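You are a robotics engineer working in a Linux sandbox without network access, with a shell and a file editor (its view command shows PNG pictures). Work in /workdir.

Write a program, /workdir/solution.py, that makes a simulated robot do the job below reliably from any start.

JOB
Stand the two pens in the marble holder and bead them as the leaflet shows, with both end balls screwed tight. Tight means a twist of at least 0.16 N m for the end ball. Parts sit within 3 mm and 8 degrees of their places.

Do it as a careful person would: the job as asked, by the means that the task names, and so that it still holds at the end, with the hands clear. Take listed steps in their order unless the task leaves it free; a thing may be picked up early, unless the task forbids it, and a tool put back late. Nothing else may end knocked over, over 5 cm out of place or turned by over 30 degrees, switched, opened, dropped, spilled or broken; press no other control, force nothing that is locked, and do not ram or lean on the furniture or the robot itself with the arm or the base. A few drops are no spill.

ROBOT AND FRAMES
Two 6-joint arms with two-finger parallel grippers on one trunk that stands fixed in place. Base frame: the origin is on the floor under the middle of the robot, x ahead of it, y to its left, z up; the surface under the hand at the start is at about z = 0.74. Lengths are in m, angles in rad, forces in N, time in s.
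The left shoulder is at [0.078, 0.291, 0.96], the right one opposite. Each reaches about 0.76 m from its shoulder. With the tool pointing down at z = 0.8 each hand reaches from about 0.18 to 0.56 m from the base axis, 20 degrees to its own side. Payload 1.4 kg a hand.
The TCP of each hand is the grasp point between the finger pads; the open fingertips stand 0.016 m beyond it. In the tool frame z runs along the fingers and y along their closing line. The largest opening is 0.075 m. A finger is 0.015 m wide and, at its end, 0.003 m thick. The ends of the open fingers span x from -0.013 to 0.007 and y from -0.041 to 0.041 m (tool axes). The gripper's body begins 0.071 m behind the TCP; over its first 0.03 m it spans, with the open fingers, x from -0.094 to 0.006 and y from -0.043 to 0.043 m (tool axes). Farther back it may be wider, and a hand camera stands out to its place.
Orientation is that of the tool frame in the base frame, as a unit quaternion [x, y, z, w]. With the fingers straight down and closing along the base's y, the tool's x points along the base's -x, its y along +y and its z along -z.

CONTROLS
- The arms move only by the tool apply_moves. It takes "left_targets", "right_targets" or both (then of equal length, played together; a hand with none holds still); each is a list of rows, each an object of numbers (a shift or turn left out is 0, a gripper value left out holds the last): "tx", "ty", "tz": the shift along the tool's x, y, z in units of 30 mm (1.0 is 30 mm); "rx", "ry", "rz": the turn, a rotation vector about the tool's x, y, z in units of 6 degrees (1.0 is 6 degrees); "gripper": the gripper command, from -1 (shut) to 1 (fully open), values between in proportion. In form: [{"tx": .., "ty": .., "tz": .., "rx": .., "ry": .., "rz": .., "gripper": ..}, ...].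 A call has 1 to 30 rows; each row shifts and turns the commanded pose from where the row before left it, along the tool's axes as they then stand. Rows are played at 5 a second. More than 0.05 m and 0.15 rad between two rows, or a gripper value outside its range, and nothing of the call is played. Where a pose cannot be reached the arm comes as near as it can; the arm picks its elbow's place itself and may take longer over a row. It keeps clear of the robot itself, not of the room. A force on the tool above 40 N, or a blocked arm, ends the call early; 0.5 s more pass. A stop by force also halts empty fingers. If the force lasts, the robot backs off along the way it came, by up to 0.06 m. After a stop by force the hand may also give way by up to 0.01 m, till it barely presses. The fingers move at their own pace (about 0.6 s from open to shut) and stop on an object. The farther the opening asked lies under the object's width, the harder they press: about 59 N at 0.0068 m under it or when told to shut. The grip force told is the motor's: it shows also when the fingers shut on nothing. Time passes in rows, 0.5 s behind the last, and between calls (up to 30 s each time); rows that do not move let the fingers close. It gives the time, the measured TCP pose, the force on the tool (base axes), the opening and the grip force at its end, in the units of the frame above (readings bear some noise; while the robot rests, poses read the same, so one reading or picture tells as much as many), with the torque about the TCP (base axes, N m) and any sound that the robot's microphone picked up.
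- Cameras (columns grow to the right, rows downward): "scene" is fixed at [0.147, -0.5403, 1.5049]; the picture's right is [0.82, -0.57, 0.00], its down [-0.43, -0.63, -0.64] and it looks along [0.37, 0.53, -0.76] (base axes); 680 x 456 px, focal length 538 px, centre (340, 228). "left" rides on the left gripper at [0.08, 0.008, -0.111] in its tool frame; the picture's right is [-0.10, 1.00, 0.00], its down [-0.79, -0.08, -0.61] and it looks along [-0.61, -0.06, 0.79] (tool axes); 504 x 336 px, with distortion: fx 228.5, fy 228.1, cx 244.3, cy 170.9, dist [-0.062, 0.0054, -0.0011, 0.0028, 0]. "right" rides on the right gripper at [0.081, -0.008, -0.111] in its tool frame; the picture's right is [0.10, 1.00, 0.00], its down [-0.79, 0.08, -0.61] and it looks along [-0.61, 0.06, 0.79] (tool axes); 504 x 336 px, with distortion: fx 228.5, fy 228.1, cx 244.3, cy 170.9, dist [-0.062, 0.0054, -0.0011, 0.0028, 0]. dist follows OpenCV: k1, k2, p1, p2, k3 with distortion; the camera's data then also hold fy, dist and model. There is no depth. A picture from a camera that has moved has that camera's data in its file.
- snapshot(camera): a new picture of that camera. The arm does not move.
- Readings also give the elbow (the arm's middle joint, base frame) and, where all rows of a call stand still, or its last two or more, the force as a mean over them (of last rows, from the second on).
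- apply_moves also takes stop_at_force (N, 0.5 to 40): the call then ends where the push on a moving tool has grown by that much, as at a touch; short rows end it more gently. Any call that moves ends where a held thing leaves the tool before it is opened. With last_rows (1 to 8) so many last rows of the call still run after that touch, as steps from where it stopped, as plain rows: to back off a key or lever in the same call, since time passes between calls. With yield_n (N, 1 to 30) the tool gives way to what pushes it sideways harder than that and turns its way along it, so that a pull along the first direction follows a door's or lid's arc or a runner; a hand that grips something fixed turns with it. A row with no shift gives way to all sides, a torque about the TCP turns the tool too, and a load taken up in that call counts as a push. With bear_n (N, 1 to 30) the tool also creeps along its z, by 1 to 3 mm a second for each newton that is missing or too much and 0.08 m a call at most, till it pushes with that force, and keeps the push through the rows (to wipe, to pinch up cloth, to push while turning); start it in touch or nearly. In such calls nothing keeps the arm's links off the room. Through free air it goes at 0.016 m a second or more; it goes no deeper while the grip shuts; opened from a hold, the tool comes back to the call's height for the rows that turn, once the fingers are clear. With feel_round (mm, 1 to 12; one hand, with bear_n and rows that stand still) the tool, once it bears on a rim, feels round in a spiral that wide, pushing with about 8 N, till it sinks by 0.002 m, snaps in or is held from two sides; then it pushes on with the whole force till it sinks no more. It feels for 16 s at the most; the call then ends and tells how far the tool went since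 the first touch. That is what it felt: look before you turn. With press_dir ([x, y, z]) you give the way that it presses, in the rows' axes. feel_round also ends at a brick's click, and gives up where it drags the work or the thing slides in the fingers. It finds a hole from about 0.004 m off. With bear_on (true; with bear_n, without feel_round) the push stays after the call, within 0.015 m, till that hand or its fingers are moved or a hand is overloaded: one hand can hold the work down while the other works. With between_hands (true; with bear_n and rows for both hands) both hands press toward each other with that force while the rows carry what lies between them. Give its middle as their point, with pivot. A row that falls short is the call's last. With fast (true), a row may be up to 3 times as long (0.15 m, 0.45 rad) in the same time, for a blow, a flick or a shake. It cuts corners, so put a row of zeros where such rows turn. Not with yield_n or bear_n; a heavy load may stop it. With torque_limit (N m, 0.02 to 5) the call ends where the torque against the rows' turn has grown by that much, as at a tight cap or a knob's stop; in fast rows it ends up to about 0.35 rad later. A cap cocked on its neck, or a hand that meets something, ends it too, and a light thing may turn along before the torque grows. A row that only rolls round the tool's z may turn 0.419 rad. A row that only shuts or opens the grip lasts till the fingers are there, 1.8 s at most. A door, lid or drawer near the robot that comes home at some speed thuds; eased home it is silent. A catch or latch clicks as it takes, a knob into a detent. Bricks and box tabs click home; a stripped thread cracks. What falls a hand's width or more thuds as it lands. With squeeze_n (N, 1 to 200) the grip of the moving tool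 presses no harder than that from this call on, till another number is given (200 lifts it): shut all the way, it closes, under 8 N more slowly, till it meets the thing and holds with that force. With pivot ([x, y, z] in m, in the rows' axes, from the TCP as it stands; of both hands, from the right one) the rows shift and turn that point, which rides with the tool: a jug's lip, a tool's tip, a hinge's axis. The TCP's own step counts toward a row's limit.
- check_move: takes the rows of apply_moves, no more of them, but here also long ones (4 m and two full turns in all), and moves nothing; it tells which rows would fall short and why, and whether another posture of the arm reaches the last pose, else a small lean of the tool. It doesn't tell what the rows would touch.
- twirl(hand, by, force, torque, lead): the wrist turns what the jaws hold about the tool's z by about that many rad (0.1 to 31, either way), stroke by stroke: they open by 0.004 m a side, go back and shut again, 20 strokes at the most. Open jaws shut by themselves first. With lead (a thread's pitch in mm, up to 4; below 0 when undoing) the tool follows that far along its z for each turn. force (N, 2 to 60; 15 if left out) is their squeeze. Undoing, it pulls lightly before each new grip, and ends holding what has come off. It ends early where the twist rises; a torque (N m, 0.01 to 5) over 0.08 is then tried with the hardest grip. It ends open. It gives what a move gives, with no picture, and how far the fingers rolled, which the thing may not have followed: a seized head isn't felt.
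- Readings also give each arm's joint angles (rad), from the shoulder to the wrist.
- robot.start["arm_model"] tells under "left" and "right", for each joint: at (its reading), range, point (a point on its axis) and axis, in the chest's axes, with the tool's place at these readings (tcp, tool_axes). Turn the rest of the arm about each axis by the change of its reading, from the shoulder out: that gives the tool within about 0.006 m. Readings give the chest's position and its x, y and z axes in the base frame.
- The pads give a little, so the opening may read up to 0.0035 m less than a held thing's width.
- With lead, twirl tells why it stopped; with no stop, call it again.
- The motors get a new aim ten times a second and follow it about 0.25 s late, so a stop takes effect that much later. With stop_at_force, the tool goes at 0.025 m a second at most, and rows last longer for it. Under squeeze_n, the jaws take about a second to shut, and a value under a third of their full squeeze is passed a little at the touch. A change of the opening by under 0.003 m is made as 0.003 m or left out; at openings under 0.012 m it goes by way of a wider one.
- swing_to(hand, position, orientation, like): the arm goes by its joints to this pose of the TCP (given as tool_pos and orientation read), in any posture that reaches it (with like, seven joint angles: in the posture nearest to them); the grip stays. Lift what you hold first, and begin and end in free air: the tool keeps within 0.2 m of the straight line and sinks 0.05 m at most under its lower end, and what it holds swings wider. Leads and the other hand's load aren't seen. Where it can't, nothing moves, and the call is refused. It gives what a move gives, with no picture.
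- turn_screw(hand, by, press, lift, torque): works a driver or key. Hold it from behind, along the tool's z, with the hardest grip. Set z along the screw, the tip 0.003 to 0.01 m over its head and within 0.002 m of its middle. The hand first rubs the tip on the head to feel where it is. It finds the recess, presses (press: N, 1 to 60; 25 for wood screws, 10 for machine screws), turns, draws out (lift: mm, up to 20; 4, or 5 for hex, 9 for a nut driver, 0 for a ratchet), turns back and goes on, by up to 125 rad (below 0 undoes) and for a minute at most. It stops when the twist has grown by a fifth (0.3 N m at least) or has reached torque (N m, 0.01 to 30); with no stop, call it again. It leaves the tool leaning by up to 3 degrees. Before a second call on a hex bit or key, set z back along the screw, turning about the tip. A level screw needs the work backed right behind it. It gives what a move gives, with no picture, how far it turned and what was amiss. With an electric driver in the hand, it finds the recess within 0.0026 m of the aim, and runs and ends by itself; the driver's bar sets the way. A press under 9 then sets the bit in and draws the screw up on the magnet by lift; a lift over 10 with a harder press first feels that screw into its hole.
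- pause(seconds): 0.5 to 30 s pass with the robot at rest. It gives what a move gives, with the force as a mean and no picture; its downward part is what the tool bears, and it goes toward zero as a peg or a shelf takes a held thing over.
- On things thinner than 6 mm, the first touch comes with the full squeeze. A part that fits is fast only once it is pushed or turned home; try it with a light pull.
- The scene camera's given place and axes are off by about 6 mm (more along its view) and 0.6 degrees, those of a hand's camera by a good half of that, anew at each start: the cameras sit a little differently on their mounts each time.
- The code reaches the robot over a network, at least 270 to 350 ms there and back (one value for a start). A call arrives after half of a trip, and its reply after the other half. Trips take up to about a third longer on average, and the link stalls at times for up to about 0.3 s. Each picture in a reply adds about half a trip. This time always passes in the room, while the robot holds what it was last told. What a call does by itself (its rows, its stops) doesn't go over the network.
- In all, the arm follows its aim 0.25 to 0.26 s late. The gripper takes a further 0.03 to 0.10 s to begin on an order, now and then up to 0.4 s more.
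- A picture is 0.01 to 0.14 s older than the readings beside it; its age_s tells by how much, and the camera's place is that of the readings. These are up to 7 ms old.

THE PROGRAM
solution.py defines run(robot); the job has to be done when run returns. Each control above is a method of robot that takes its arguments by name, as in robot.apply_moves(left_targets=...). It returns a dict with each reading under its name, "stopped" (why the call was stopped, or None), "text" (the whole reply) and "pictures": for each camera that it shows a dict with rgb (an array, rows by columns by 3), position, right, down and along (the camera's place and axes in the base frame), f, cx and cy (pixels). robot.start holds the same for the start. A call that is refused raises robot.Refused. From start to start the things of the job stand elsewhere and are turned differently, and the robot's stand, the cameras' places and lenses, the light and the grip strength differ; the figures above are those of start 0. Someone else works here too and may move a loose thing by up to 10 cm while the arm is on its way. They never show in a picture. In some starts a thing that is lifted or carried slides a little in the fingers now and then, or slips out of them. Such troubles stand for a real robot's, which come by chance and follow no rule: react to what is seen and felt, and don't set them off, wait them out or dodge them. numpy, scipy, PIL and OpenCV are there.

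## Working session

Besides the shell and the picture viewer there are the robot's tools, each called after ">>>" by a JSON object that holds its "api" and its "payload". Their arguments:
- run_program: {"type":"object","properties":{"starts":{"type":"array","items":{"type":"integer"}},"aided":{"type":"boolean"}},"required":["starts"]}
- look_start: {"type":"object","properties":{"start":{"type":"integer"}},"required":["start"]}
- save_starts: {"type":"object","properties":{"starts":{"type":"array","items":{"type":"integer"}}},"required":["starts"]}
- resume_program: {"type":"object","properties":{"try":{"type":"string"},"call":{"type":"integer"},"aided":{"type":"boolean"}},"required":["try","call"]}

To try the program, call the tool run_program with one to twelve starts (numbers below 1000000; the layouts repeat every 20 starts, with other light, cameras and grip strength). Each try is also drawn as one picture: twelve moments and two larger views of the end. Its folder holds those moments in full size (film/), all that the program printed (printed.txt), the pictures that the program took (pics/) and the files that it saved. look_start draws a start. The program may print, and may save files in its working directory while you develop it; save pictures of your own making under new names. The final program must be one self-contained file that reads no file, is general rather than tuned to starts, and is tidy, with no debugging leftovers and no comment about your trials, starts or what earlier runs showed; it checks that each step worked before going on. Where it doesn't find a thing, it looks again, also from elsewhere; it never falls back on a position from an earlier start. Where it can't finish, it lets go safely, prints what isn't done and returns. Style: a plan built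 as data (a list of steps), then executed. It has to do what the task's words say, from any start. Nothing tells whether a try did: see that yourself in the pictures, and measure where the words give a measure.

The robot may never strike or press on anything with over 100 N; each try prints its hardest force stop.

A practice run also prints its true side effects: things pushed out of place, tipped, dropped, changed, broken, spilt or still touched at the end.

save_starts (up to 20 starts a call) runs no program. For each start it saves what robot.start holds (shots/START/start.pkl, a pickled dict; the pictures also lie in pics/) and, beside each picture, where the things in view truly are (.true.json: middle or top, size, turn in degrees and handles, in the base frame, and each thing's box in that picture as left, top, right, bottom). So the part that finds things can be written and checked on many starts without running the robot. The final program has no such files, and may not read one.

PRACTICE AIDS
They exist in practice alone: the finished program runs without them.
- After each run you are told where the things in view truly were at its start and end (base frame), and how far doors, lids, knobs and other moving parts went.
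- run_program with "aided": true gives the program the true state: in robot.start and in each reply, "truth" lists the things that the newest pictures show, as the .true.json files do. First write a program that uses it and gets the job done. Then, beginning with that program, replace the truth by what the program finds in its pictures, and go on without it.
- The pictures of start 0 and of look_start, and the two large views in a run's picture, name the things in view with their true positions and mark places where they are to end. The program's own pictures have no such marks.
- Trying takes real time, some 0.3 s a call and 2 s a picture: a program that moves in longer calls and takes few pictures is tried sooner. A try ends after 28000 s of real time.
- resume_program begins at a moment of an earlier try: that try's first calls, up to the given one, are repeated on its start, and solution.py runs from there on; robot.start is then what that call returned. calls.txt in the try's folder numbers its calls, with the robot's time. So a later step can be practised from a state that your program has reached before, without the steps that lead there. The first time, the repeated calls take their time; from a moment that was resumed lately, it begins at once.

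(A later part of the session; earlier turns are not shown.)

```bash
cd /workdir/dev; for f in t80.py t83.py t85.py t87.py t79.py t68.py cases.py; do echo "#### $f"; cat $f; done
```

```text
#### t80.py
"fit of the fingers' silhouette in watch views, against the fit of coloured beads"
from t69 import *
import cv2
TIP=np.array([[5.2,0,16],[5.2,3.3,16],[-4.5,0,15.5],[-4.5,2.5,15.5],[5.2,0,-11],[5.2,8.4,-11],[-23,0,-11],[-23,2.5,-11]])/1000
def silhouette(view,arm,TIP=TIP):
    tcp,axes=arm.pose(); toward=frame_along(unit(view.eye-tcp)); across=toward[:,:2]
    fingers=[((TIP+[0,arm.width/2,0])*[1,s,1])@axes.T for s in(1,-1)]
    flat=[(view.ray_to(tcp+f)/view.ray_to(tcp+f)[:,2:])[:,:2].astype(np.float32) for f in fingers]
    hulls=[cv2.convexHull(f,returnPoints=False).ravel() for f in flat]
    P=[];N=[]
    for k,(f,h) in enumerate(zip(fingers,hulls)):
        for i,j in zip(h,np.roll(h,-1)):
            if max(TIP[i,2],TIP[j,2])<0: continue
            n=unit(np.cross(f[j]-f[i],tcp+f[i]-view.eye)); n*=np.sign(dot(n,f[i]-f.mean(0)))
            for t in np.arange(0.0008,norm(f[j]-f[i])-0.0005,0.0015):
                p=tcp+f[i]+t*unit(f[j]-f[i]); r=view.ray_to(p+0.0015*n)
                if cv2.pointPolygonTest(flat[1-k][hulls[1-k]],tuple((r[:2]/r[2]).tolist()),False)<0: P.append(p); N.append(n)
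    return np.array(P),np.array(N)
def fit_fingers(view,arm,TIP=TIP):
    P,N=silhouette(view,arm,TIP); tcp=arm.pose()[0]; across=frame_along(unit(view.eye-tcp))[:,:2].T; px=PIXEL*norm(view.eye-tcp)
    def score(s):
        inner,outer=(pick_pixels(view.sharp,view.project(P+(s@across)[:,None]+k*px*N))[...,2] for k in(-1.2,1.2))
        d=outer-inner
        return (d/(np.abs(d)+0.2)).mean(-1)
    s,fit=climb(score,[0,0],[px,px],3,int(0.012/px))
    return s@across,fit,P
if __name__=='__main__':
    C=[c for c in load() if c['view'].arm is not c['job'].grasp.arm]; out=[]
    for c in C:
        job,v=c['job'],c['view']; arm=job.grasp.arm; held,axis=job.held_pose(); side=sideways(v,held); up=np.cross(unit(v.eye-held),side); up*=np.sign(up[2])
        s,fit,P=fit_fingers(v,arm); mid=fit_bead(v,job.held.name,held,axis,0.004,arm); v.eye=v.eye-s; m2=fit_bead(v,job.held.name,held,axis,0.002,arm); v.eye=v.eye+s
        way=unit(v.eye-held)@arm.pose()[1]; sg=np.sign(dot(side,arm.pose()[1][:,0]))
        out.append([job.held.name=='white disc',fit,dot(s,side)*1e3*sg,dot(s,up)*1e3]+([np.nan]*2 if mid is None else [dot(mid-held,side)*1e3*sg,dot(mid-held,up)*1e3])+([np.nan]*2 if m2 is None else [dot(m2-held,side)*1e3*sg,dot(m2-held,up)*1e3])+[*way])
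        for k in('sharp','open_area','clear_area'): v.__dict__.pop(k,None)
    E=np.array(out); np.save('/workdir/tmp/F.npy',E); pickle.dump([c['id'] for c in C],open('/workdir/tmp/Fid.pk','wb'))
    print(len(E),'fit',np.percentile(E[:,1],[0,1,5,25,50]).round(2))
    for w in(0,1):
        e=E[E[:,0]==w]; print('white' if w else 'coloured',len(e),np.isnan(e[:,4]).sum(),np.isnan(e[:,6]).sum())
        for nm,x in(('hand side',e[:,2]),('hand up',e[:,3]),('bead-hand side',e[:,4]-e[:,2]),('bead-hand up',e[:,5]-e[:,3]),('second side',e[:,6]),('second up',e[:,7])): print('  ',nm,np.nanpercentile(x,[0,1,5,25,50,75,95,99,100]).round(1))
#### t83.py
"joint fit of fingers and bead in watch views"
from t69 import *
import cv2,t80
TIP=np.array([[6,0,14.3],[6,2.3,14.3],[-4,0,14.3],[-4,3.8,14.3],[6,0,-11],[6,7,-11],[-22.5,0,-11],[-22.5,12,-11]])/1000
def joint(view,arm,name,held,axis,wb=1.0,wt=0.2,reach=0.009,pen=0.0,gap=1.5):
    P,N=t80.silhouette(view,arm,TIP); toward=unit(view.eye-held); kind=KINDS[name]
    keep=(norm(np.cross(P-held,toward))>kind.width/2+0.001)|(dot(P-held,toward)>0); P,N=P[keep],N[keep]
    B,M=solid_outline(kind.profile,axis,toward); seen=~fingers_hide(arm,view.eye,held+B)
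    inner=held+np.vstack([0.75*B,0.45*B]); inner=inner[~fingers_hide(arm,view.eye,inner)]
    across=frame_along(toward)[:,:2].T; px=PIXEL*norm(view.eye-held)
    def score(s):
        d=(s@across)[:,None]
        a,b=(pick_pixels(view.sharp,view.project(P+d+k*px*N))[...,2] for k in(-gap,gap)); step=b-a
        total=(step/(np.abs(step)+0.2)).mean(-1)+wb*edge_score(view,held+B+d,M,gap,seen)
        if len(inner): total=total+wt*has_tint(view,inner+d,kind.tone).sum(-1)/32
        return total-pen*(norm(s)/0.01)**2
    s,fit=climb(score,[0,0],[px,px],2,int(reach/px))
    return s@across,fit,P
def forget(v):
    for k in('sharp','open_area','clear_area'): v.__dict__.pop(k,None)
if __name__=='__main__':
    C=[c for c in load() if c['view'].arm is not c['job'].grasp.arm]; out=[]
    seen={}; 
    for c in C: seen.setdefault((c['run'],c['span'][1],c['tryno']),c)
    C=[c for c in seen.values() if c['tryno']==len(c['span'][2])-1 or c['tryno']==0]; print(len(C))
    variants=[dict(),dict(wb=2),dict(wt=0.1),dict(wt=0),dict(pen=0.1),dict(pen=0.1,gap=2),dict(wb=1.5,pen=0.1,wt=0.1)]
    for c in C:
        job,v=c['job'],c['view']; arm=job.grasp.arm; held,axis=job.held_pose(); side=sideways(v,held); pen=job.scene.pens[c['step'][0]]
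        shift,fit=job.rod_lean(v,pen); want=dot(pen.at(ROD_END)-c['good'],side)+shift
        mid=fit_bead(v,job.held.name,held,axis,0.004,arm); row=[job.held.name=='white disc',c['tryno']==len(c['span'][2])-1,fit,want,np.nan if mid is None else dot(mid-held,side)]
        for kw in variants:
            s,f,_=joint(v,arm,job.held.name,held,axis,**kw); v.eye=v.eye-s; m2=fit_bead(v,job.held.name,held,axis,0.001,arm); v.eye=v.eye+s
            row+=[dot(s,side),dot(s,side)+(0 if m2 is None else dot(m2-held,side)),f]
        out.append(row); forget(v)
    E=np.array(out,float); pickle.dump((E,[c['id'] for c in C]),open('/workdir/tmp/G.pk','wb'))
    for w in(0,1):
        e=E[(E[:,0]==w)&(E[:,2]>0.2)]; print('white' if w else 'coloured',len(e))
        for k in [4]+[5+3*i+j for i in range(len(variants)) for j in(0,1)]:
            x=np.abs(e[:,3]-e[:,k])*1e3; print('  ',k,np.nanpercentile(x,[50,80,90]).round(2),'>2',(x>2).sum(),'>3',(x>3).sum(),'>5',(x>5).sum(),'none',np.isnan(x).sum())
#### t85.py
"two-stage fit of fingers and bead in watch views"
from t83 import *
def second(view,arm,name,held,axis,s,P,base=0.15,pt=0.002,pu=0.012,soft=0.12,wt=0.0):
    kind=KINDS[name]; toward=unit(view.eye-held); tcp,axes=arm.pose(); eye=view.eye.copy(); view.eye=eye-s
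    px=PIXEL*norm(view.eye-held); B,M=solid_outline(kind.profile,axis,toward)
    ray=unit(((held-tcp)@axes-arm.mount()[0])*[1,0,1]); ways=np.array([ray,np.cross(ray,[0,1,0])])@axes.T
    Pn,N=t80.silhouette(view,arm,TIP); dark=np.median(pick_pixels(view.sharp,view.project(Pn-2.5*px*N))[...,2])
    def score(c):
        pts=held+(c@ways)[:,None]+B; seen=~fingers_hide(arm,view.eye,pts.reshape(-1,3)).reshape(len(c),-1)
        a,b=(pick_pixels(view.sharp,view.project(pts+k*px*M)) for k in(-1.1,1.1)); step=norm(a-b)
        unlike=np.clip((a[...,2]-dark+norm(a[...,:2]-pick_dark))/soft-0.5,0,1)
        return (seen*(unlike*step/(step+0.2)-base)).mean(-1)-(c*1e3)**2@[pt,pu]/2
    pick_dark=np.median(pick_pixels(view.sharp,view.project(Pn-2.5*px*N))[...,:2],0)
    c,fit=climb(score,[0,0],[0.0007,0.0005],2,8); view.eye=eye
    return held+s+c@ways,fit,c
if __name__=='__main__':
    E0,ids=pickle.load(open('/workdir/tmp/G.pk','rb')); C={c['id']:c for c in load()}; out=[]
    variants=[dict(base=0.25,soft=0.2,pt=0.003,pu=0.02),dict(base=0.3,soft=0.3,pt=0.003,pu=0.02),dict(base=0.2,soft=0.2,pt=0.005,pu=0.03)]
    for i,e in zip(ids,E0):
        c=C[i]; job,v=c['job'],c['view']; arm=job.grasp.arm; held,axis=job.held_pose(); side=sideways(v,held); row=list(e[:5])
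        s,f,P=joint(v,arm,job.held.name,held,axis,wb=1.0,pen=0.1,wt=0.1)
        for kw in variants:
            m,fit,cc=second(v,arm,job.held.name,held,axis,s,P,**kw); row+=[dot(m-held,side),fit,*cc]
        out.append(row); forget(v)
    E=np.array(out,float); pickle.dump((E,ids),open('/workdir/tmp/H.pk','wb'))
    for w in(0,1):
        e=E[(E[:,0]==w)&(E[:,2]>0.2)]; print('white' if w else 'coloured',len(e))
        for k in [4]+[5+4*i for i in range(len(variants))]:
            x=np.abs(e[:,3]-e[:,k])*1e3; print('  ',k,np.nanpercentile(x,[50,80,90]).round(2),'>2',(x>2).sum(),'>3',(x>3).sum(),'>5',(x>5).sum(),'none',np.isnan(x).sum(),'vs old',np.nanpercentile(np.abs(e[:,4]-e[:,k])*1e3,[50,90]).round(2),'t,u',np.percentile(e[:,k+2:k+4]*1e3,[5,50,95],axis=0).T.round(1).ravel(),'fit',np.percentile(e[:,k+1],[1,10,50]).round(2))
#### t87.py
"rod fits: lean and shift, free and restricted"
from t85 import *
def lean2(view,pen,along,screens,reach,lean):
    stations,side=pen.stations(),sideways(view,pen.middle)
    points,normals=pen_outline(stations,pen.middle,pen.axis,view.eye); levers=np.tile(stations[0]-along,2); n=int(reach/0.0006)
    if lean: share=np.stack([1+0*levers,levers/0.11]); steps=[0.0006,lean/n]
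    else: share=np.stack([1-levers/levers[0],levers/levers[0]]); steps=[0.0006]*2
    s,fit=fit_outline([view],lambda s,_:(points+(s@share)[...,None]*side,normals),np.zeros(2),steps,screens,n,True)
    return s[0],(s[1] if lean else s[1]-s[0]),fit
if __name__=='__main__':
    C=load(); seen={}
    for c in C: seen.setdefault((c['run'],c['span'][1],c['tryno'],c['view'].arm.name),c)
    C=[c for c in seen.values() if c['tryno']==len(c['span'][2])-1 or c['tryno']==0]; out=[]
    for c in C:
        job,v=c['job'],c['view']; arm=job.grasp.arm; held,axis=job.held_pose(); side=sideways(v,held); pen=job.scene.pens[c['step'][0]]
        screens=job.scene.screens(pen)+[Box(held,(0,0,0),radius=0.8*job.held.kind.foot)]
        a=lean2(v,pen,ROD_END,screens,0.009,0); s=np.zeros(3)
        if v.arm is not arm: s=joint(v,arm,job.held.name,held,axis,wb=1.0,pen=0.1,wt=0.1)[0]
        v.eye=v.eye-dot(s,side)*side; b=lean2(v,pen,ROD_END,screens,0.009,0.0045); forget(v)
        out.append([v.arm is arm,*a,b[0]+dot(s,side),*b[1:],dot(s,side)])
    E=np.array(out,float); pickle.dump((E,[c['id'] for c in C]),open('/workdir/tmp/I.pk','wb')); Q=[50,90,95,99,100]
    for own in(1,0):
        e=E[E[:,0]==own]; print('own' if own else 'watch',len(e),'shift',np.percentile(abs(e[:,1])*1e3,Q).round(1),'rel',np.percentile(abs(e[:,4]-e[:,7])*1e3,Q).round(1),'lean',np.percentile(abs(e[:,2])*1e3,Q).round(1),'fit',np.percentile(e[:,3],[0,1,5,50]).round(2))
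    for c,e in zip(C,E):
        if abs(e[1]-e[4])>0.0012 or e[6]<0.25: print(c['id'],c['step'][1],(e*[1,1e3,1e3,1,1e3,1e3,1,1e3]).round(2))
#### t79.py
"t79.py run:call,..: zoomed line-up pictures with the predicted (cyan) and fitted (red, green) pen and bead"
from cases import *
prog.note=lambda *a:None
ims=[];lab=[]
for a in sys.argv[1:]:
  run,calls=a.split(':'); d=glob.glob('/workdir/runs/'+run+'*')[0]
  for call in calls.split(','):
    c=U(open(f'{d}/case{int(call):04d}.pk','rb')).load(); job,v=c['job'],c['view']; v.__dict__.pop('sharp',None)
    pen=job.scene.pens[c['step'][0]]; arm=job.grasp.arm; held,axis=job.held_pose(); side=sideways(v,held)
    mid=fit_bead(v,job.held.name,held,axis,0.004,arm); shift,fit=job.rod_lean(v,pen)
    Z=4; p=v.project(pen.at(0.04)); x0,y0=int(p[0])-35,int(p[1])-90
    im=cv2.resize(cv2.copyMakeBorder(v.rgb[...,::-1],100,100,100,100,0)[y0+100:y0+280,x0+100:x0+170],None,fx=Z,fy=Z,interpolation=cv2.INTER_CUBIC)
    def dot_(P,col,r=1):
        for q in np.atleast_2d(v.project(P)): cv2.circle(im,tuple(((q-[x0,y0]+.5)*Z).astype(int).tolist()),r,col,-1)
    pts=solid_outline(job.held.kind.profile,axis,unit(v.eye-held))[0]; dot_((held+pts)[~fingers_hide(arm,v.eye,held+pts)],(255,255,0))
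    if mid is not None: dot_((mid+pts)[~fingers_hide(arm,v.eye,held+pts)],(0,255,0))
    dot_(pen.at(ROD_END+0.003)+shift*side,(0,0,255),3); dot_(pen_outline(pen.stations(),pen.middle,pen.axis,v.eye)[0],(255,255,0),1)
    tcp,axes=arm.pose()
    for sg in(1,-1): dot_(tcp+((FINGER_OUTLINE+[0,arm.width/2,0])*[1,sg,1])@axes.T,(255,0,255),2)
    ims.append(np.ascontiguousarray(im[::-1,::-1])); lab.append(f'{run[-3:]} {call} {fit:.2f}')
mont(ims,7,'/workdir/tmp/a.png',1.0,lab)
#### t68.py
"collects the line-up pictures of beads with the tool place at which the threading then worked"
from cases import *
prog.note=lambda *a:None
out=[]
for d in sorted(glob.glob('/workdir/runs/04[5679]*/notes.txt')):
    run=d.split('/')[-2]; L=[l.split() for l in open(d)]; L=[l for l in L if l and l[0].isdigit()]; first=int(L[0][0])
    spans=[]; start=None; before=None
    for l in L:
        if l[2]=='watched': start=int(l[0]); before=None; tries=[]
        if l[2]=='before': before=int(l[0]); tries.append(before)
        if l[2]=='confirm' and before and start: spans.append((start,before,list(tries))); before=None
    want={t for s in spans for t in s[2]}; reads={}
    for i,(n,k,r) in enumerate(records(run)):
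        if n=='apply_moves' and not isinstance(r,str): last={k:v for k,v in r.items() if k!='pictures'}
        if i+first in want: reads[i+first]=last
    for c in cases(run,('line_up',)):
        n=int(c['id'].split(':')[1]); job=c['job']
        s=[s for s in spans if s[0]<=n<=s[1]]
        if not s or not isinstance(job.held,Bead): continue
        arm=job.grasp.arm; q=arm.q.copy(); w=arm.width; arm.read(reads[s[0][1]]); good=job.held_pose()[0]; arm.q=q; arm.width=w
        job.calibration.views=[]; job.calibration.marks=[]
        for b in job.scene.beads: b.mark.sightings=[]
        job.held.mark.sightings=[]
        c.update(good=good,run=run,n=n,span=s[0],tryno=sum(t<n for t in s[0][2])); c['view'].__dict__.pop('open_area',None); c['view'].__dict__.pop('clear_area',None); c['truth']=None
        out.append(c)
    print(run,len(out),flush=True)
pickle.dump(out,open('/workdir/tmp/lineups.pk','wb'))
#### cases.py
from ck import *
class U(pickle.Unpickler):
    def persistent_load(s,i): return None
def cases(pat,who=None):
    for f in sorted(glob.glob('/workdir/runs/'+pat+'*/case*.pk')):
        c=U(open(f,'rb')).load()
        if who is None or c['who'] in who:
            c['id']=f.split('/')[-2][-8:].replace('start','')+':'+str(int(f[-7:-3])); c['view'].__dict__.pop('sharp',None); yield c
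```

```bash
cd /workdir; cat src/p5_plan.py
```

```text
# ----------------------------------------------------------------------------------------------
# Choosing poses
# ----------------------------------------------------------------------------------------------

HEADINGS, PITCHES = degrees_from(-180, 170, 10), degrees_from(-35, 50, 5)
ROD_IN_SIGHT = np.radians(-11)  # at a lower pitch, a held bead hides the rod from the hand's camera

# Poses of the left hand (x, y, z, then heading, pitch and roll in degrees); the right one mirrors them.
PARKED = (0.27, 0.40, 1.05, 10, 30, 0)
SURVEY = [(0.39, 0.29, 0.95, 5, 22, 0), (0.39, 0.32, 0.94, -70, 20, -5), (0.42, 0.08, 0.93, -105, 0, 15),
          (0.38, -0.04, 0.93, -45, 10, 0), (0.38, -0.02, 0.95, 0, 25, -5), (0.21, -0.07, 0.92, 10, 5, 5),
          (0.23, 0.13, 0.98, 10, 25, -5), (0.35, 0.12, 0.92, 55, -10, -20), (0.28, 0.07, 0.92, 5, 35, -20),
          (0.30, 0.28, 0.92, -45, -10, 25)]
UNKNOWN_TABLE = Box(np.array([0.5, 0.0, TABLE]), (0.35, 0.6, 0.12))

HOVER, NEAR = 0.06, 0.022
PEN_GRIP, PEN_OPENING, PEN_PITCHES = 0.033, 0.024, degrees_from(65, 85, 10)
PEN_HANG = PEN_GRIP - PEN_TIP
NOMINAL_SPOT = np.array([0.0, 0.0, 0.011])
BALL_SPOT, BALL_OPENING = np.array([-0.001, 0.0, 0.009]), 0.027
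BARREL_SPOT, BARREL_OPENING, HOLD_PITCHES = np.array([-0.001, 0.0, 0.0115]), 0.026, degrees_from(66, 74, 4)
LONGEST_STROKE, SHORTEST_STROKE = np.radians(130), np.radians(35)
HANDY, HOLDER_SHIFT, HOPELESS = np.array([0.34, 0.0, TABLE]), 0.03, 20


def posture(arm, x, y, z, heading, pitch, roll):
    axes = attitude(*np.radians([-arm.side * heading, pitch, -arm.side * roll]))
    return arm.joints_for(np.array([x, -arm.side * y, z]), axes)[0]


def rises(*heights):
    return np.array(heights)[:, None, None] * UP


def lift_from(place):
    """Shifts of a tool from where it grips a lying thing up to where it hovers."""
    return np.array([0, 0.005, NEAR, HOVER])[:, None, None] * way_up(place)


def approach(axes, length):
    """Shifts of a tool from where it grips back along its fingers."""
    return -np.array([0, 0.002, length / 2, length])[:, None, None] * axes[..., 2]


def bead_spot(pitch, height, shift):
    """Where in the tool frame to hold a bead whose middle is that high above the fingers' floor."""
    x = -0.001 + 0.003 * np.sin(pitch) + shift
    corner = np.where(pitch > 0, 0.006, -0.007)
    depth = (height - 0.0018 - (corner - x) * np.sin(pitch)) / np.cos(pitch)
    return np.stack([x, 0 * x, 0.016 - np.minimum(depth, 0.007)], -1)


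def barrel_grip(pitch):
    """Where along a standing pen to hold it, so that the fingers stay under the lowest bead."""
    return -0.017 + 0.043 * (pitch - HOLD_PITCHES[0])


def bead_opening(name):
    return KINDS[name].width + 0.009


def upright_attitudes(axes, axis):
    """The tool attitudes in which a thing, gripped with these axes, has its axis upright."""
    lean = np.cross(axis, UP)
    righted = turn(unit(lean) * np.arctan2(norm(lean), axis[2])) @ axes
    return turn(HEADINGS[:, None] * UP) @ righted


def pen_rating(axes, ways):
    """A held pen is best watched along the closing line of the fingers, and a little from above."""
    return 3 * dot(ways, np.cross(axes[:, 1], UP))**2 + 3 * (ways[:, 2] - 0.45)**2


def bead_rating(axes, ways):
    """A held bead is best watched from the side and a little from the front, past the finger."""
    ahead = np.cross(axes[:, 1], UP)
    azimuth = np.arccos(np.clip(dot(unit(ways * [1, 1, 0]), ahead), -1, 1))
    return 2 * np.minimum((azimuth - 0.95)**2, 0.15 + (azimuth - 1.9)**2) + 3 * (ways[:, 2] - 0.15)**2


def longest_run(flags):
    """The first index and the length of the longest unbroken run of true flags."""
    edges = np.flatnonzero(np.diff(np.r_[0, flags, 0])).reshape(-1, 2)
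    return max(((first, last - first) for first, last in edges), key=lambda run: run[1], default=(0, 0))


@dataclass
class Grasp:
    """How an arm takes a thing: the tool's axes, the gripped spot in the tool frame, the opening."""
    arm: Arm
    axes: np.ndarray
    spot: np.ndarray
    opening: float
    cost: float

    def tool_at(self, point):
        """Where the TCP is when the gripped spot is at this point."""
        return point - self.axes @ self.spot


@dataclass
class Screwing:
    """One hand's hold on a pen's barrel, and the stroke of the other one on the end ball."""
    hold: Grasp
    turner: Arm
    pitch: float
    headings: np.ndarray
    cost: float


@dataclass
class HolderShift:
    """A grasp, whose spot is the holder's middle, and the pose to which the holder is to be drawn."""
    grasp: Grasp
    pose: np.ndarray
    cost: float


def cheapest(options):
    """The option that costs least, or None if none can be done."""
    return min((option for option in options if np.isfinite(option.cost)),
               key=lambda option: option.cost, default=None)


class Planner:
    """Tries out many poses of a hand and picks those with most room to limits and obstacles."""

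    def __init__(self, motion, scene):
        self.motion, self.scene, self.arms = motion, scene, motion.arms
        self.begin_anew()

    def begin_anew(self):
        """Forget the postures that led to trouble, and the leeway given where nothing was in reach."""
        self.shunned, self.leeway = {arm: [] for arm in self.arms}, 0.0

    def costs(self, arm, points, axes, shifts, opening, obstacles):
        """For each tool pose a cost, infinite if it can't be taken at all of the shifts.

        The first shift may nearly touch; room at the second is rewarded. The other arm is parked.
        Postures like those in which something has just gone wrong cost more.
        """
        q, slack = arm.joints_for(points + shifts, axes)
        slack, other = slack.min(0), self.motion.other(arm)
        cost = np.full(len(axes), np.inf)
        free = np.flatnonzero(slack > 0.06)
        for part in np.array_split(free, len(free) // 60 + 1) if len(free) else ():
            room = arm.clearance(q[:, part], opening, obstacles)
            own = arm.self_clearance(q[:, part], opening, other, posture(other, *PARKED)).min(0)
            lack = np.maximum(np.maximum(0.0005 - room.min(0), 0.002 - own), 0)
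            cost[part] = np.where(lack > self.leeway, np.inf,
                                  2 * np.maximum(0.35 - slack[part], 0) + 3000 * np.maximum(0.015 - own, 0)**2
                                  + 150 * np.maximum(0.006 - room[1], 0) + 400 * lack)
        return cost + sum(0.6 * np.exp(-(norm(q[0] - bad) / 0.4)**2) for bad in self.shunned[arm])

    def table_grasps(self, arm, bead, place):
        """Grasps for a bead at a place, each with the index of its pitch."""
        heading, index, shift = grid(HEADINGS + heading_of(bead.axis), range(len(PITCHES)), [0, -0.0035, 0.0025])
        pitch = PITCHES[index]
        axes, opening = attitude(heading, pitch), bead_opening(bead.name)
        floor = self.scene.floor_at(place)
        spots = bead_spot(pitch, place[2] - (BOARD_TOP if floor == PEG_SHOULDER else floor), shift)
        cost = np.where(spots[:, 2] < 0.0148, 0, np.inf)
        for tried in (shift == 0, shift != 0):
            tried &= np.isfinite(cost)
            cost[tried] = self.costs(arm, place - dot(axes, spots[:, None])[tried], axes[tried],
                                     lift_from(place), opening + 0.001, self.scene.obstacles(bead))
            if np.isfinite(cost[tried]).sum() > 60:
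                cost[shift != 0] = np.inf
        eyes = place + NEAR * way_up(place) + dot(axes, (arm.mount()[0] - spots)[:, None])
        cost += 0.5 * np.any([box.hides(place, eyes) for box in self.scene.screens()], 0)
        cost += 100 * np.maximum(spots[:, 2] - 0.012, 0) + 0.4 * (pitch - 0.3)**2 + 200 * np.abs(shift)
        return [(Grasp(arm, axes[i], spots[i], opening, cost[i]), index[i]) for i in np.flatnonzero(np.isfinite(cost))]

    def picks(self, bead):
        return [grasp for arm in self.arms for grasp, _ in self.table_grasps(arm, bead, bead.middle)]

    def picking_cost(self, bead):
        return min((grasp.cost for grasp in self.picks(bead)), default=np.inf)

    def threading_costs(self, arm, pen, name, axes, spot=NOMINAL_SPOT):
        """The costs of tool attitudes for lowering a bead onto a standing pen."""
        top = pen.at(ROD_END) + KINDS[name].foot * UP
        depth = pen.lowering(name)
        return self.costs(arm, top - axes @ spot, axes, rises(-depth, 0.002 - depth, 0.0, 0.03),
                          bead_opening(name), self.scene.obstacles(pen))

    def threading_pitches(self, pen, name):
        """For each arm and pitch, the cost of threading; less where there is a choice of headings."""
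        costs = {}
        for arm in self.arms:
            cost = self.threading_costs(arm, pen, name, attitude(*grid(HEADINGS, PITCHES)))
            cost = np.sort(cost.reshape(len(HEADINGS), -1), 0)
            costs[arm] = np.where(PITCHES > ROD_IN_SIGHT, cost[0] + 0.1 * np.minimum(cost[1:8], 1).sum(0), np.inf)
        return costs

    def bead_grasp(self, bead, place, threading):
        """A grasp of an upright bead with which it can be threaded, given the costs of that."""
        return cheapest(replace(grasp, cost=grasp.cost + later[index])
                        for arm, later in threading.items() if np.isfinite(later).any()
                        for grasp, index in self.table_grasps(arm, bead, place))

    def free_places(self, near, room, but):
        """Places on the bare table with room round them, handiest first."""
        points = area_grid(TABLE, np.array([[0.26, -0.3], [0.5, 0.3]]), 0.02).reshape(-1, 3)
        gap = np.min([box.distance(points + 0.008 * UP) for box in self.scene.obstacles(but)], 0)
        cost = norm((points - HANDY) * [2, 1, 1]) + 0.3 * norm(points - near) - 3 * np.minimum(gap, 0.06)
        free = self.scene.on_table(points, 0.06) & (gap > room)
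        return points[free][np.argsort(cost[free])]

    def transfer(self, bead, threading):
        """How to pick a bead up and where and how to set it down so that it is easier to thread.

        If it can't be stood upright in one go, it is laid so that this can be done next.
        """
        picks, upright, best = self.picks(bead), replace(bead, axis=UP), (np.inf,)
        with self.scene.without(bead):
            for spot in self.free_places(bead.middle, 0.025, None)[:48:4] if picks else ():
                place = spot + (bead.kind.foot + 0.001) * UP
                later = self.bead_grasp(upright, place, threading)
                for arm in self.arms if later else ():
                    own = [grasp for grasp in picks if grasp.arm is arm]
                    puts = [grasp for grasp, _ in self.table_grasps(arm, upright, place)] if own else []
                    if puts:
                        best = min(best, self.best_pair(bead, own, puts, place, later.cost), key=lambda b: b[0])
                if best[0] < 1.5:
                    break
        return best[1:] if np.isfinite(best[0]) else None

    @staticmethod
    def best_pair(bead, picks, puts, place, later):
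        """The pick and the put, out of these, that leave a bead most nearly upright."""
        held = np.array([bead.axis @ grasp.axes for grasp in picks])
        axes = np.einsum("pij,gj->gpi", np.array([grasp.axes for grasp in puts]), held)
        tilt = np.arccos(np.clip(np.abs(axes[..., 2]) if bead.kind.mirrored else axes[..., 2], -1, 1))
        crosswise = np.abs(np.cross(unit((place - picks[0].arm.base) * [1, 1, 0]), axes)[..., 2])
        cost = np.where(tilt < 0.22, 4 * tilt, 5 + 2 * crosswise + 8 * np.abs(tilt - np.arccos(bead.axis[2])))
        cost += np.add.outer([grasp.cost for grasp in picks], [grasp.cost for grasp in puts]) / 2 + later / 2
        i, k = np.unravel_index(np.argmin(cost), cost.shape)
        return cost[i, k], picks[i], puts[k], place

    def pen_grasps(self, arm, pen):
        """Grasps of a lying pen's rod, with which it stands upright at one of the pens' pitches."""
        spin, pitch, depth = grid(HEADINGS, PEN_PITCHES, [0.011, 0.007, 0.003])
        axes = frame_along(pen.axis) @ attitude(spin, pitch)
        spots = np.stack([-0.001 + 0 * depth, 0 * depth, 0.016 - depth], -1)
        cost = self.costs(arm, pen.at(PEN_GRIP) - dot(axes, spots[:, None]), axes,
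                          lift_from(pen.at(PEN_GRIP)), PEN_OPENING, self.scene.obstacles(pen))
        cost += 60 * (0.011 - depth) + np.abs(axes[:, 2, 1]) + np.abs(pitch - PEN_PITCHES[1])
        return [(Grasp(arm, axes[i], spots[i], PEN_OPENING, cost[i]), pitch[i])
                for i in np.flatnonzero(np.isfinite(cost))]

    def insertion_costs(self, arm, hole, axes, spot=NOMINAL_SPOT):
        """The costs of tool attitudes for standing a pen in a hole and drawing the hand back."""
        grip = self.scene.hole(hole) + (STANDING + PEN_GRIP - HOLDER_TOP) * UP
        shifts = np.concatenate([approach(axes, 0.03), np.broadcast_to(rises(0.075), (1, len(axes), 3))])
        return self.costs(arm, grip - axes @ spot, axes, shifts, PEN_OPENING, self.scene.obstacles())

    def pen_grasp(self, pen, hole):
        options = []
        for arm in self.arms:
            later = self.insertion_costs(arm, hole, attitude(*grid(HEADINGS, PEN_PITCHES)))
            later = dict(zip(PEN_PITCHES, later.reshape(len(HEADINGS), -1).min(0)))
            options += [replace(grasp, cost=grasp.cost + later[pitch]) for grasp, pitch in self.pen_grasps(arm, pen)]
        return cheapest(options)

    def screwing(self, pen):
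        """The hold on a standing pen's barrel that leaves the other hand the longest stroke."""
        options, obstacles = [], self.scene.obstacles(pen)
        headings, pitches = degrees_from(-180, 175, 5), degrees_from(0, 60, 10)
        turning, (heading, slope) = attitude(*grid(headings, pitches)), grid(HEADINGS, HOLD_PITCHES)
        holding, along = attitude(heading, slope), barrel_grip(slope)
        ball, barrel = pen.at(BALL_LOOSE) - turning @ BALL_SPOT, pen.at(along[:, None]) - holding @ BARREL_SPOT
        for arm in self.arms:
            other = self.motion.other(arm)
            holds = self.costs(other, barrel, holding, approach(holding, 0.045), BARREL_OPENING, obstacles)
            holds += 3 * (HOLD_PITCHES.max() - slope)
            turns = self.costs(arm, ball, turning, rises(-0.004, -0.002, 0.03), BALL_OPENING, obstacles)
            able = np.flatnonzero(turns < 0.9)
            q = arm.joints_for(ball[able], turning[able])[0]
            for i in np.argsort(holds)[:min(30, np.isfinite(holds).sum()) if len(able) else 0]:
                free = np.zeros(len(turning), bool)
                free[able] = arm.self_clearance(q, BALL_OPENING, other, other.joints_for(barrel[i], holding[i])[0],
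                                                2 * BARREL_RADIUS) > 0.001
                hold = Grasp(other, holding[i], BARREL_SPOT, BARREL_OPENING, holds[i])
                for k, pitch in enumerate(pitches):
                    first, count = longest_run(free[k::len(pitches)])
                    spare = max(count - 1 - int(LONGEST_STROKE / np.radians(5)), 0)
                    run = slice(first + spare // 2, first + count - (spare + 1) // 2)
                    if count and np.ptp(headings[run]) > SHORTEST_STROKE:
                        cost = (hold.cost + 0.5 * pitch + 3 / np.ptp(headings[run]) - 0.02 * spare
                                + turns[k::len(pitches)][run].mean())
                        options.append(Screwing(hold, arm, pitch, headings[run][::-1], cost))
        return cheapest(options)

    def hardship(self, pose):
        """How hard it will be, with the holder at this pose, to take the beads near it and screw the balls on."""
        near = [bead for bead in self.scene.needed_beads() if self.scene.holder.distance(bead.middle) < 0.09]
        with self.scene.holder_at(pose):
            costs = [self.picking_cost(bead) for bead in near]
        with self.scene.holder_at(pose, finished=True):
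            costs += [plan.cost / 2 if plan else np.inf for plan in map(self.screwing, self.scene.pens.values())]
        return np.minimum(costs, HOPELESS).sum()

    def holder_shift(self):
        """A grasp across the holder and a pose close by at which the hands get at the pens better."""
        scene, now = self.scene, self.scene.holder_pose()
        obstacles = scene.obstacles(scene.holder, *(pen for pen in scene.pens.values() if pen.hole))
        side, pitch, along = grid([0, np.pi], degrees_from(-20, 70, 10), [0, -0.025, 0.025, -0.05, 0.05])
        axes = attitude(now[2] + side, pitch)
        spots = 0.01 * UP + along[:, None] * level(now[2])
        foot = np.stack(grid(np.linspace(-1, 1, 14), np.linspace(-1, 1, 7), [0]), -1) * HOLDER_HALF
        options = []
        for way, spin in zip(*grid(degrees_from(-60, 60, 30), degrees_from(-16, 16, 16))):
            shift = HOLDER_SHIFT * level(heading_of(HANDY - scene.holder.middle) + way)
            pose = now + np.r_[shift[:2], spin]
            swept = np.vstack([(now + share * (pose - now)) * [1, 1, 0] + [0, 0, TABLE + 0.008]
                               + foot @ turn((now[2] + share * spin) * UP).T for share in (0.5, 1)])
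            if min(box.distance(swept).min() for box in obstacles) < 0.006 or not scene.on_table(swept, 0).all():
                continue
            later, change = self.hardship(pose), turn(spin * UP)
            for arm in self.arms:
                cost = later + 10 * np.abs(along) + 0.4 * (pitch - 0.3)**2 + sum(
                    self.costs(arm, scene.holder.middle + moved + spots @ skew.T, skew @ axes,
                               lift_from(scene.holder.middle), FULLY_OPEN, scene.obstacles(scene.holder)) / 2
                    for moved, skew in ((0, np.eye(3)), (shift, change)))
                i = np.argmin(cost)
                options.append(HolderShift(Grasp(arm, axes[i], -spots[i] @ axes[i], FULLY_OPEN, 0), pose, cost[i]))
        return cheapest(options)

    def viewpoints(self, arm, target, distances, pitches, ups, sides):
        """Free postures whose camera shows a target that far above the picture's middle, and their eyes."""
        heading, pitch, distance, up, side = grid(degrees_from(-150, 150, 15), np.radians(pitches), distances,
                                                  np.radians(ups), np.radians(sides))
        wanted = (up > 0.1) | (np.abs(side) < 0.2)
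        axes, rays = attitude(heading, pitch)[wanted], unit(np.c_[np.tan(side), -np.tan(up), 1 + 0 * up])[wanted]
        point, lens = arm.mount()
        eyes = target - dot(axes, (rays @ lens.T)[:, None]) * distance[wanted, None]
        q, slack = arm.joints_for(eyes - axes @ point, axes)
        free = np.flatnonzero(slack > 0.12)
        obstacles = self.scene.obstacles() + self.scene.keep_out
        free = free[arm.clearance(q[free], FULLY_OPEN, obstacles) > 0.018] if len(free) else free
        return q[free], eyes[free]

    def outlooks(self, target, distance, elevation, earlier, screens):
        """Arms and postures for a look down at a target from a side not yet tried, best first."""
        options = []
        for arm in self.arms:
            q, eyes = self.viewpoints(arm, target, distance * np.array([1, 1.25, 1.6, 2.1]),
                                      [-25, -10, 5, 20, 35, 50], [10, 24], [-22, 0, 22])
            ways = unit(eyes - target)
            cost = (2 * np.log(norm(eyes - target) / distance) + 2 * (np.arcsin(ways[:, 2]) - elevation)**2
                    + 0.1 * norm(q - arm.q) + sum(2 * np.exp(-norm(ways - way) / 0.5) for way in earlier)
                    + 2 * bool(len(arm.load)))
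            for box in screens:
                cost += 10 * box.hides(target + 0.004 * UP, eyes)
            other = self.motion.other(arm)
            best = np.argsort(cost)[:40]
            best = best[arm.self_clearance(q[best], FULLY_OPEN, other, posture(other, *PARKED)) > 0.01]
            options += [(cost[i], arm, q[i]) for i in best[:3]]
        return [option[1:] for option in sorted(options, key=lambda option: option[0])]

    def watched(self, grasp, attitudes, costs, place, target, rating):
        """The best attitude for holding a thing at a place, and some postures for watching the target.

        rating(axes, ways) tells how badly a hand in that attitude is seen from those directions.
        """
        arm, other = grasp.arm, self.motion.other(grasp.arm)
        q, eyes = self.viewpoints(other, target, [0.18, 0.2, 0.23, 0.27, 0.32], range(0, 81, 10), [3, 12], [-5, 5])
        ways = unit(eyes - target)
        in_line = np.abs(unit(ways * [1, 1, 0]) @ self.scene.holder.axes[:, 0]) > 0.93
        plain = 8 * (norm(eyes - target) - 0.18) + in_line + sum(
            3 * box.hides(target, eyes) for box in self.scene.screens() if box.distance(target) > 0.02)
        options = []
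        for i in np.argsort(costs)[:np.isfinite(costs).sum()]:
            working = place - attitudes[i] @ grasp.spot + rises(-0.035, -0.012, 0.01, 0.03)[:, 0]
            working = arm.joints_for(working, attitudes[i])[0]
            cost = costs[i] + plain + rating(attitudes[i], ways)
            middles, radii = arm.balls(arm.true_chain(working.mean(0)), arm.width)
            for middle, radius in zip(middles[radii > 0.0105], radii[radii > 0.0105]):
                cost += 5 * Box(middle, (0, 0, 0), radius=0.8 * radius).hides(target, eyes)
            options.append((costs[i] + 9, i, []))
            order = np.argsort(cost)[:np.count_nonzero(cost < min(options)[0] + 0.3)]
            for part in np.array_split(order, len(order) // 60 + 1) if len(order) else ():
                free = part[np.min([other.self_clearance(q[part], FULLY_OPEN, arm, at) for at in working], 0) > 0.01]
                if len(free):
                    options.append((cost[free[0]], i, free[:4]))
                    break
        if not options:
            raise NoRoom(f"the {arm.name} hand cannot get there the way it holds the part")
        _, best, posts = min(options)
        note("watched", _, costs[best], np.degrees(heading_of(attitudes[best][:, 1])) - 90, len(posts))
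        return attitudes[best], q[posts]
```

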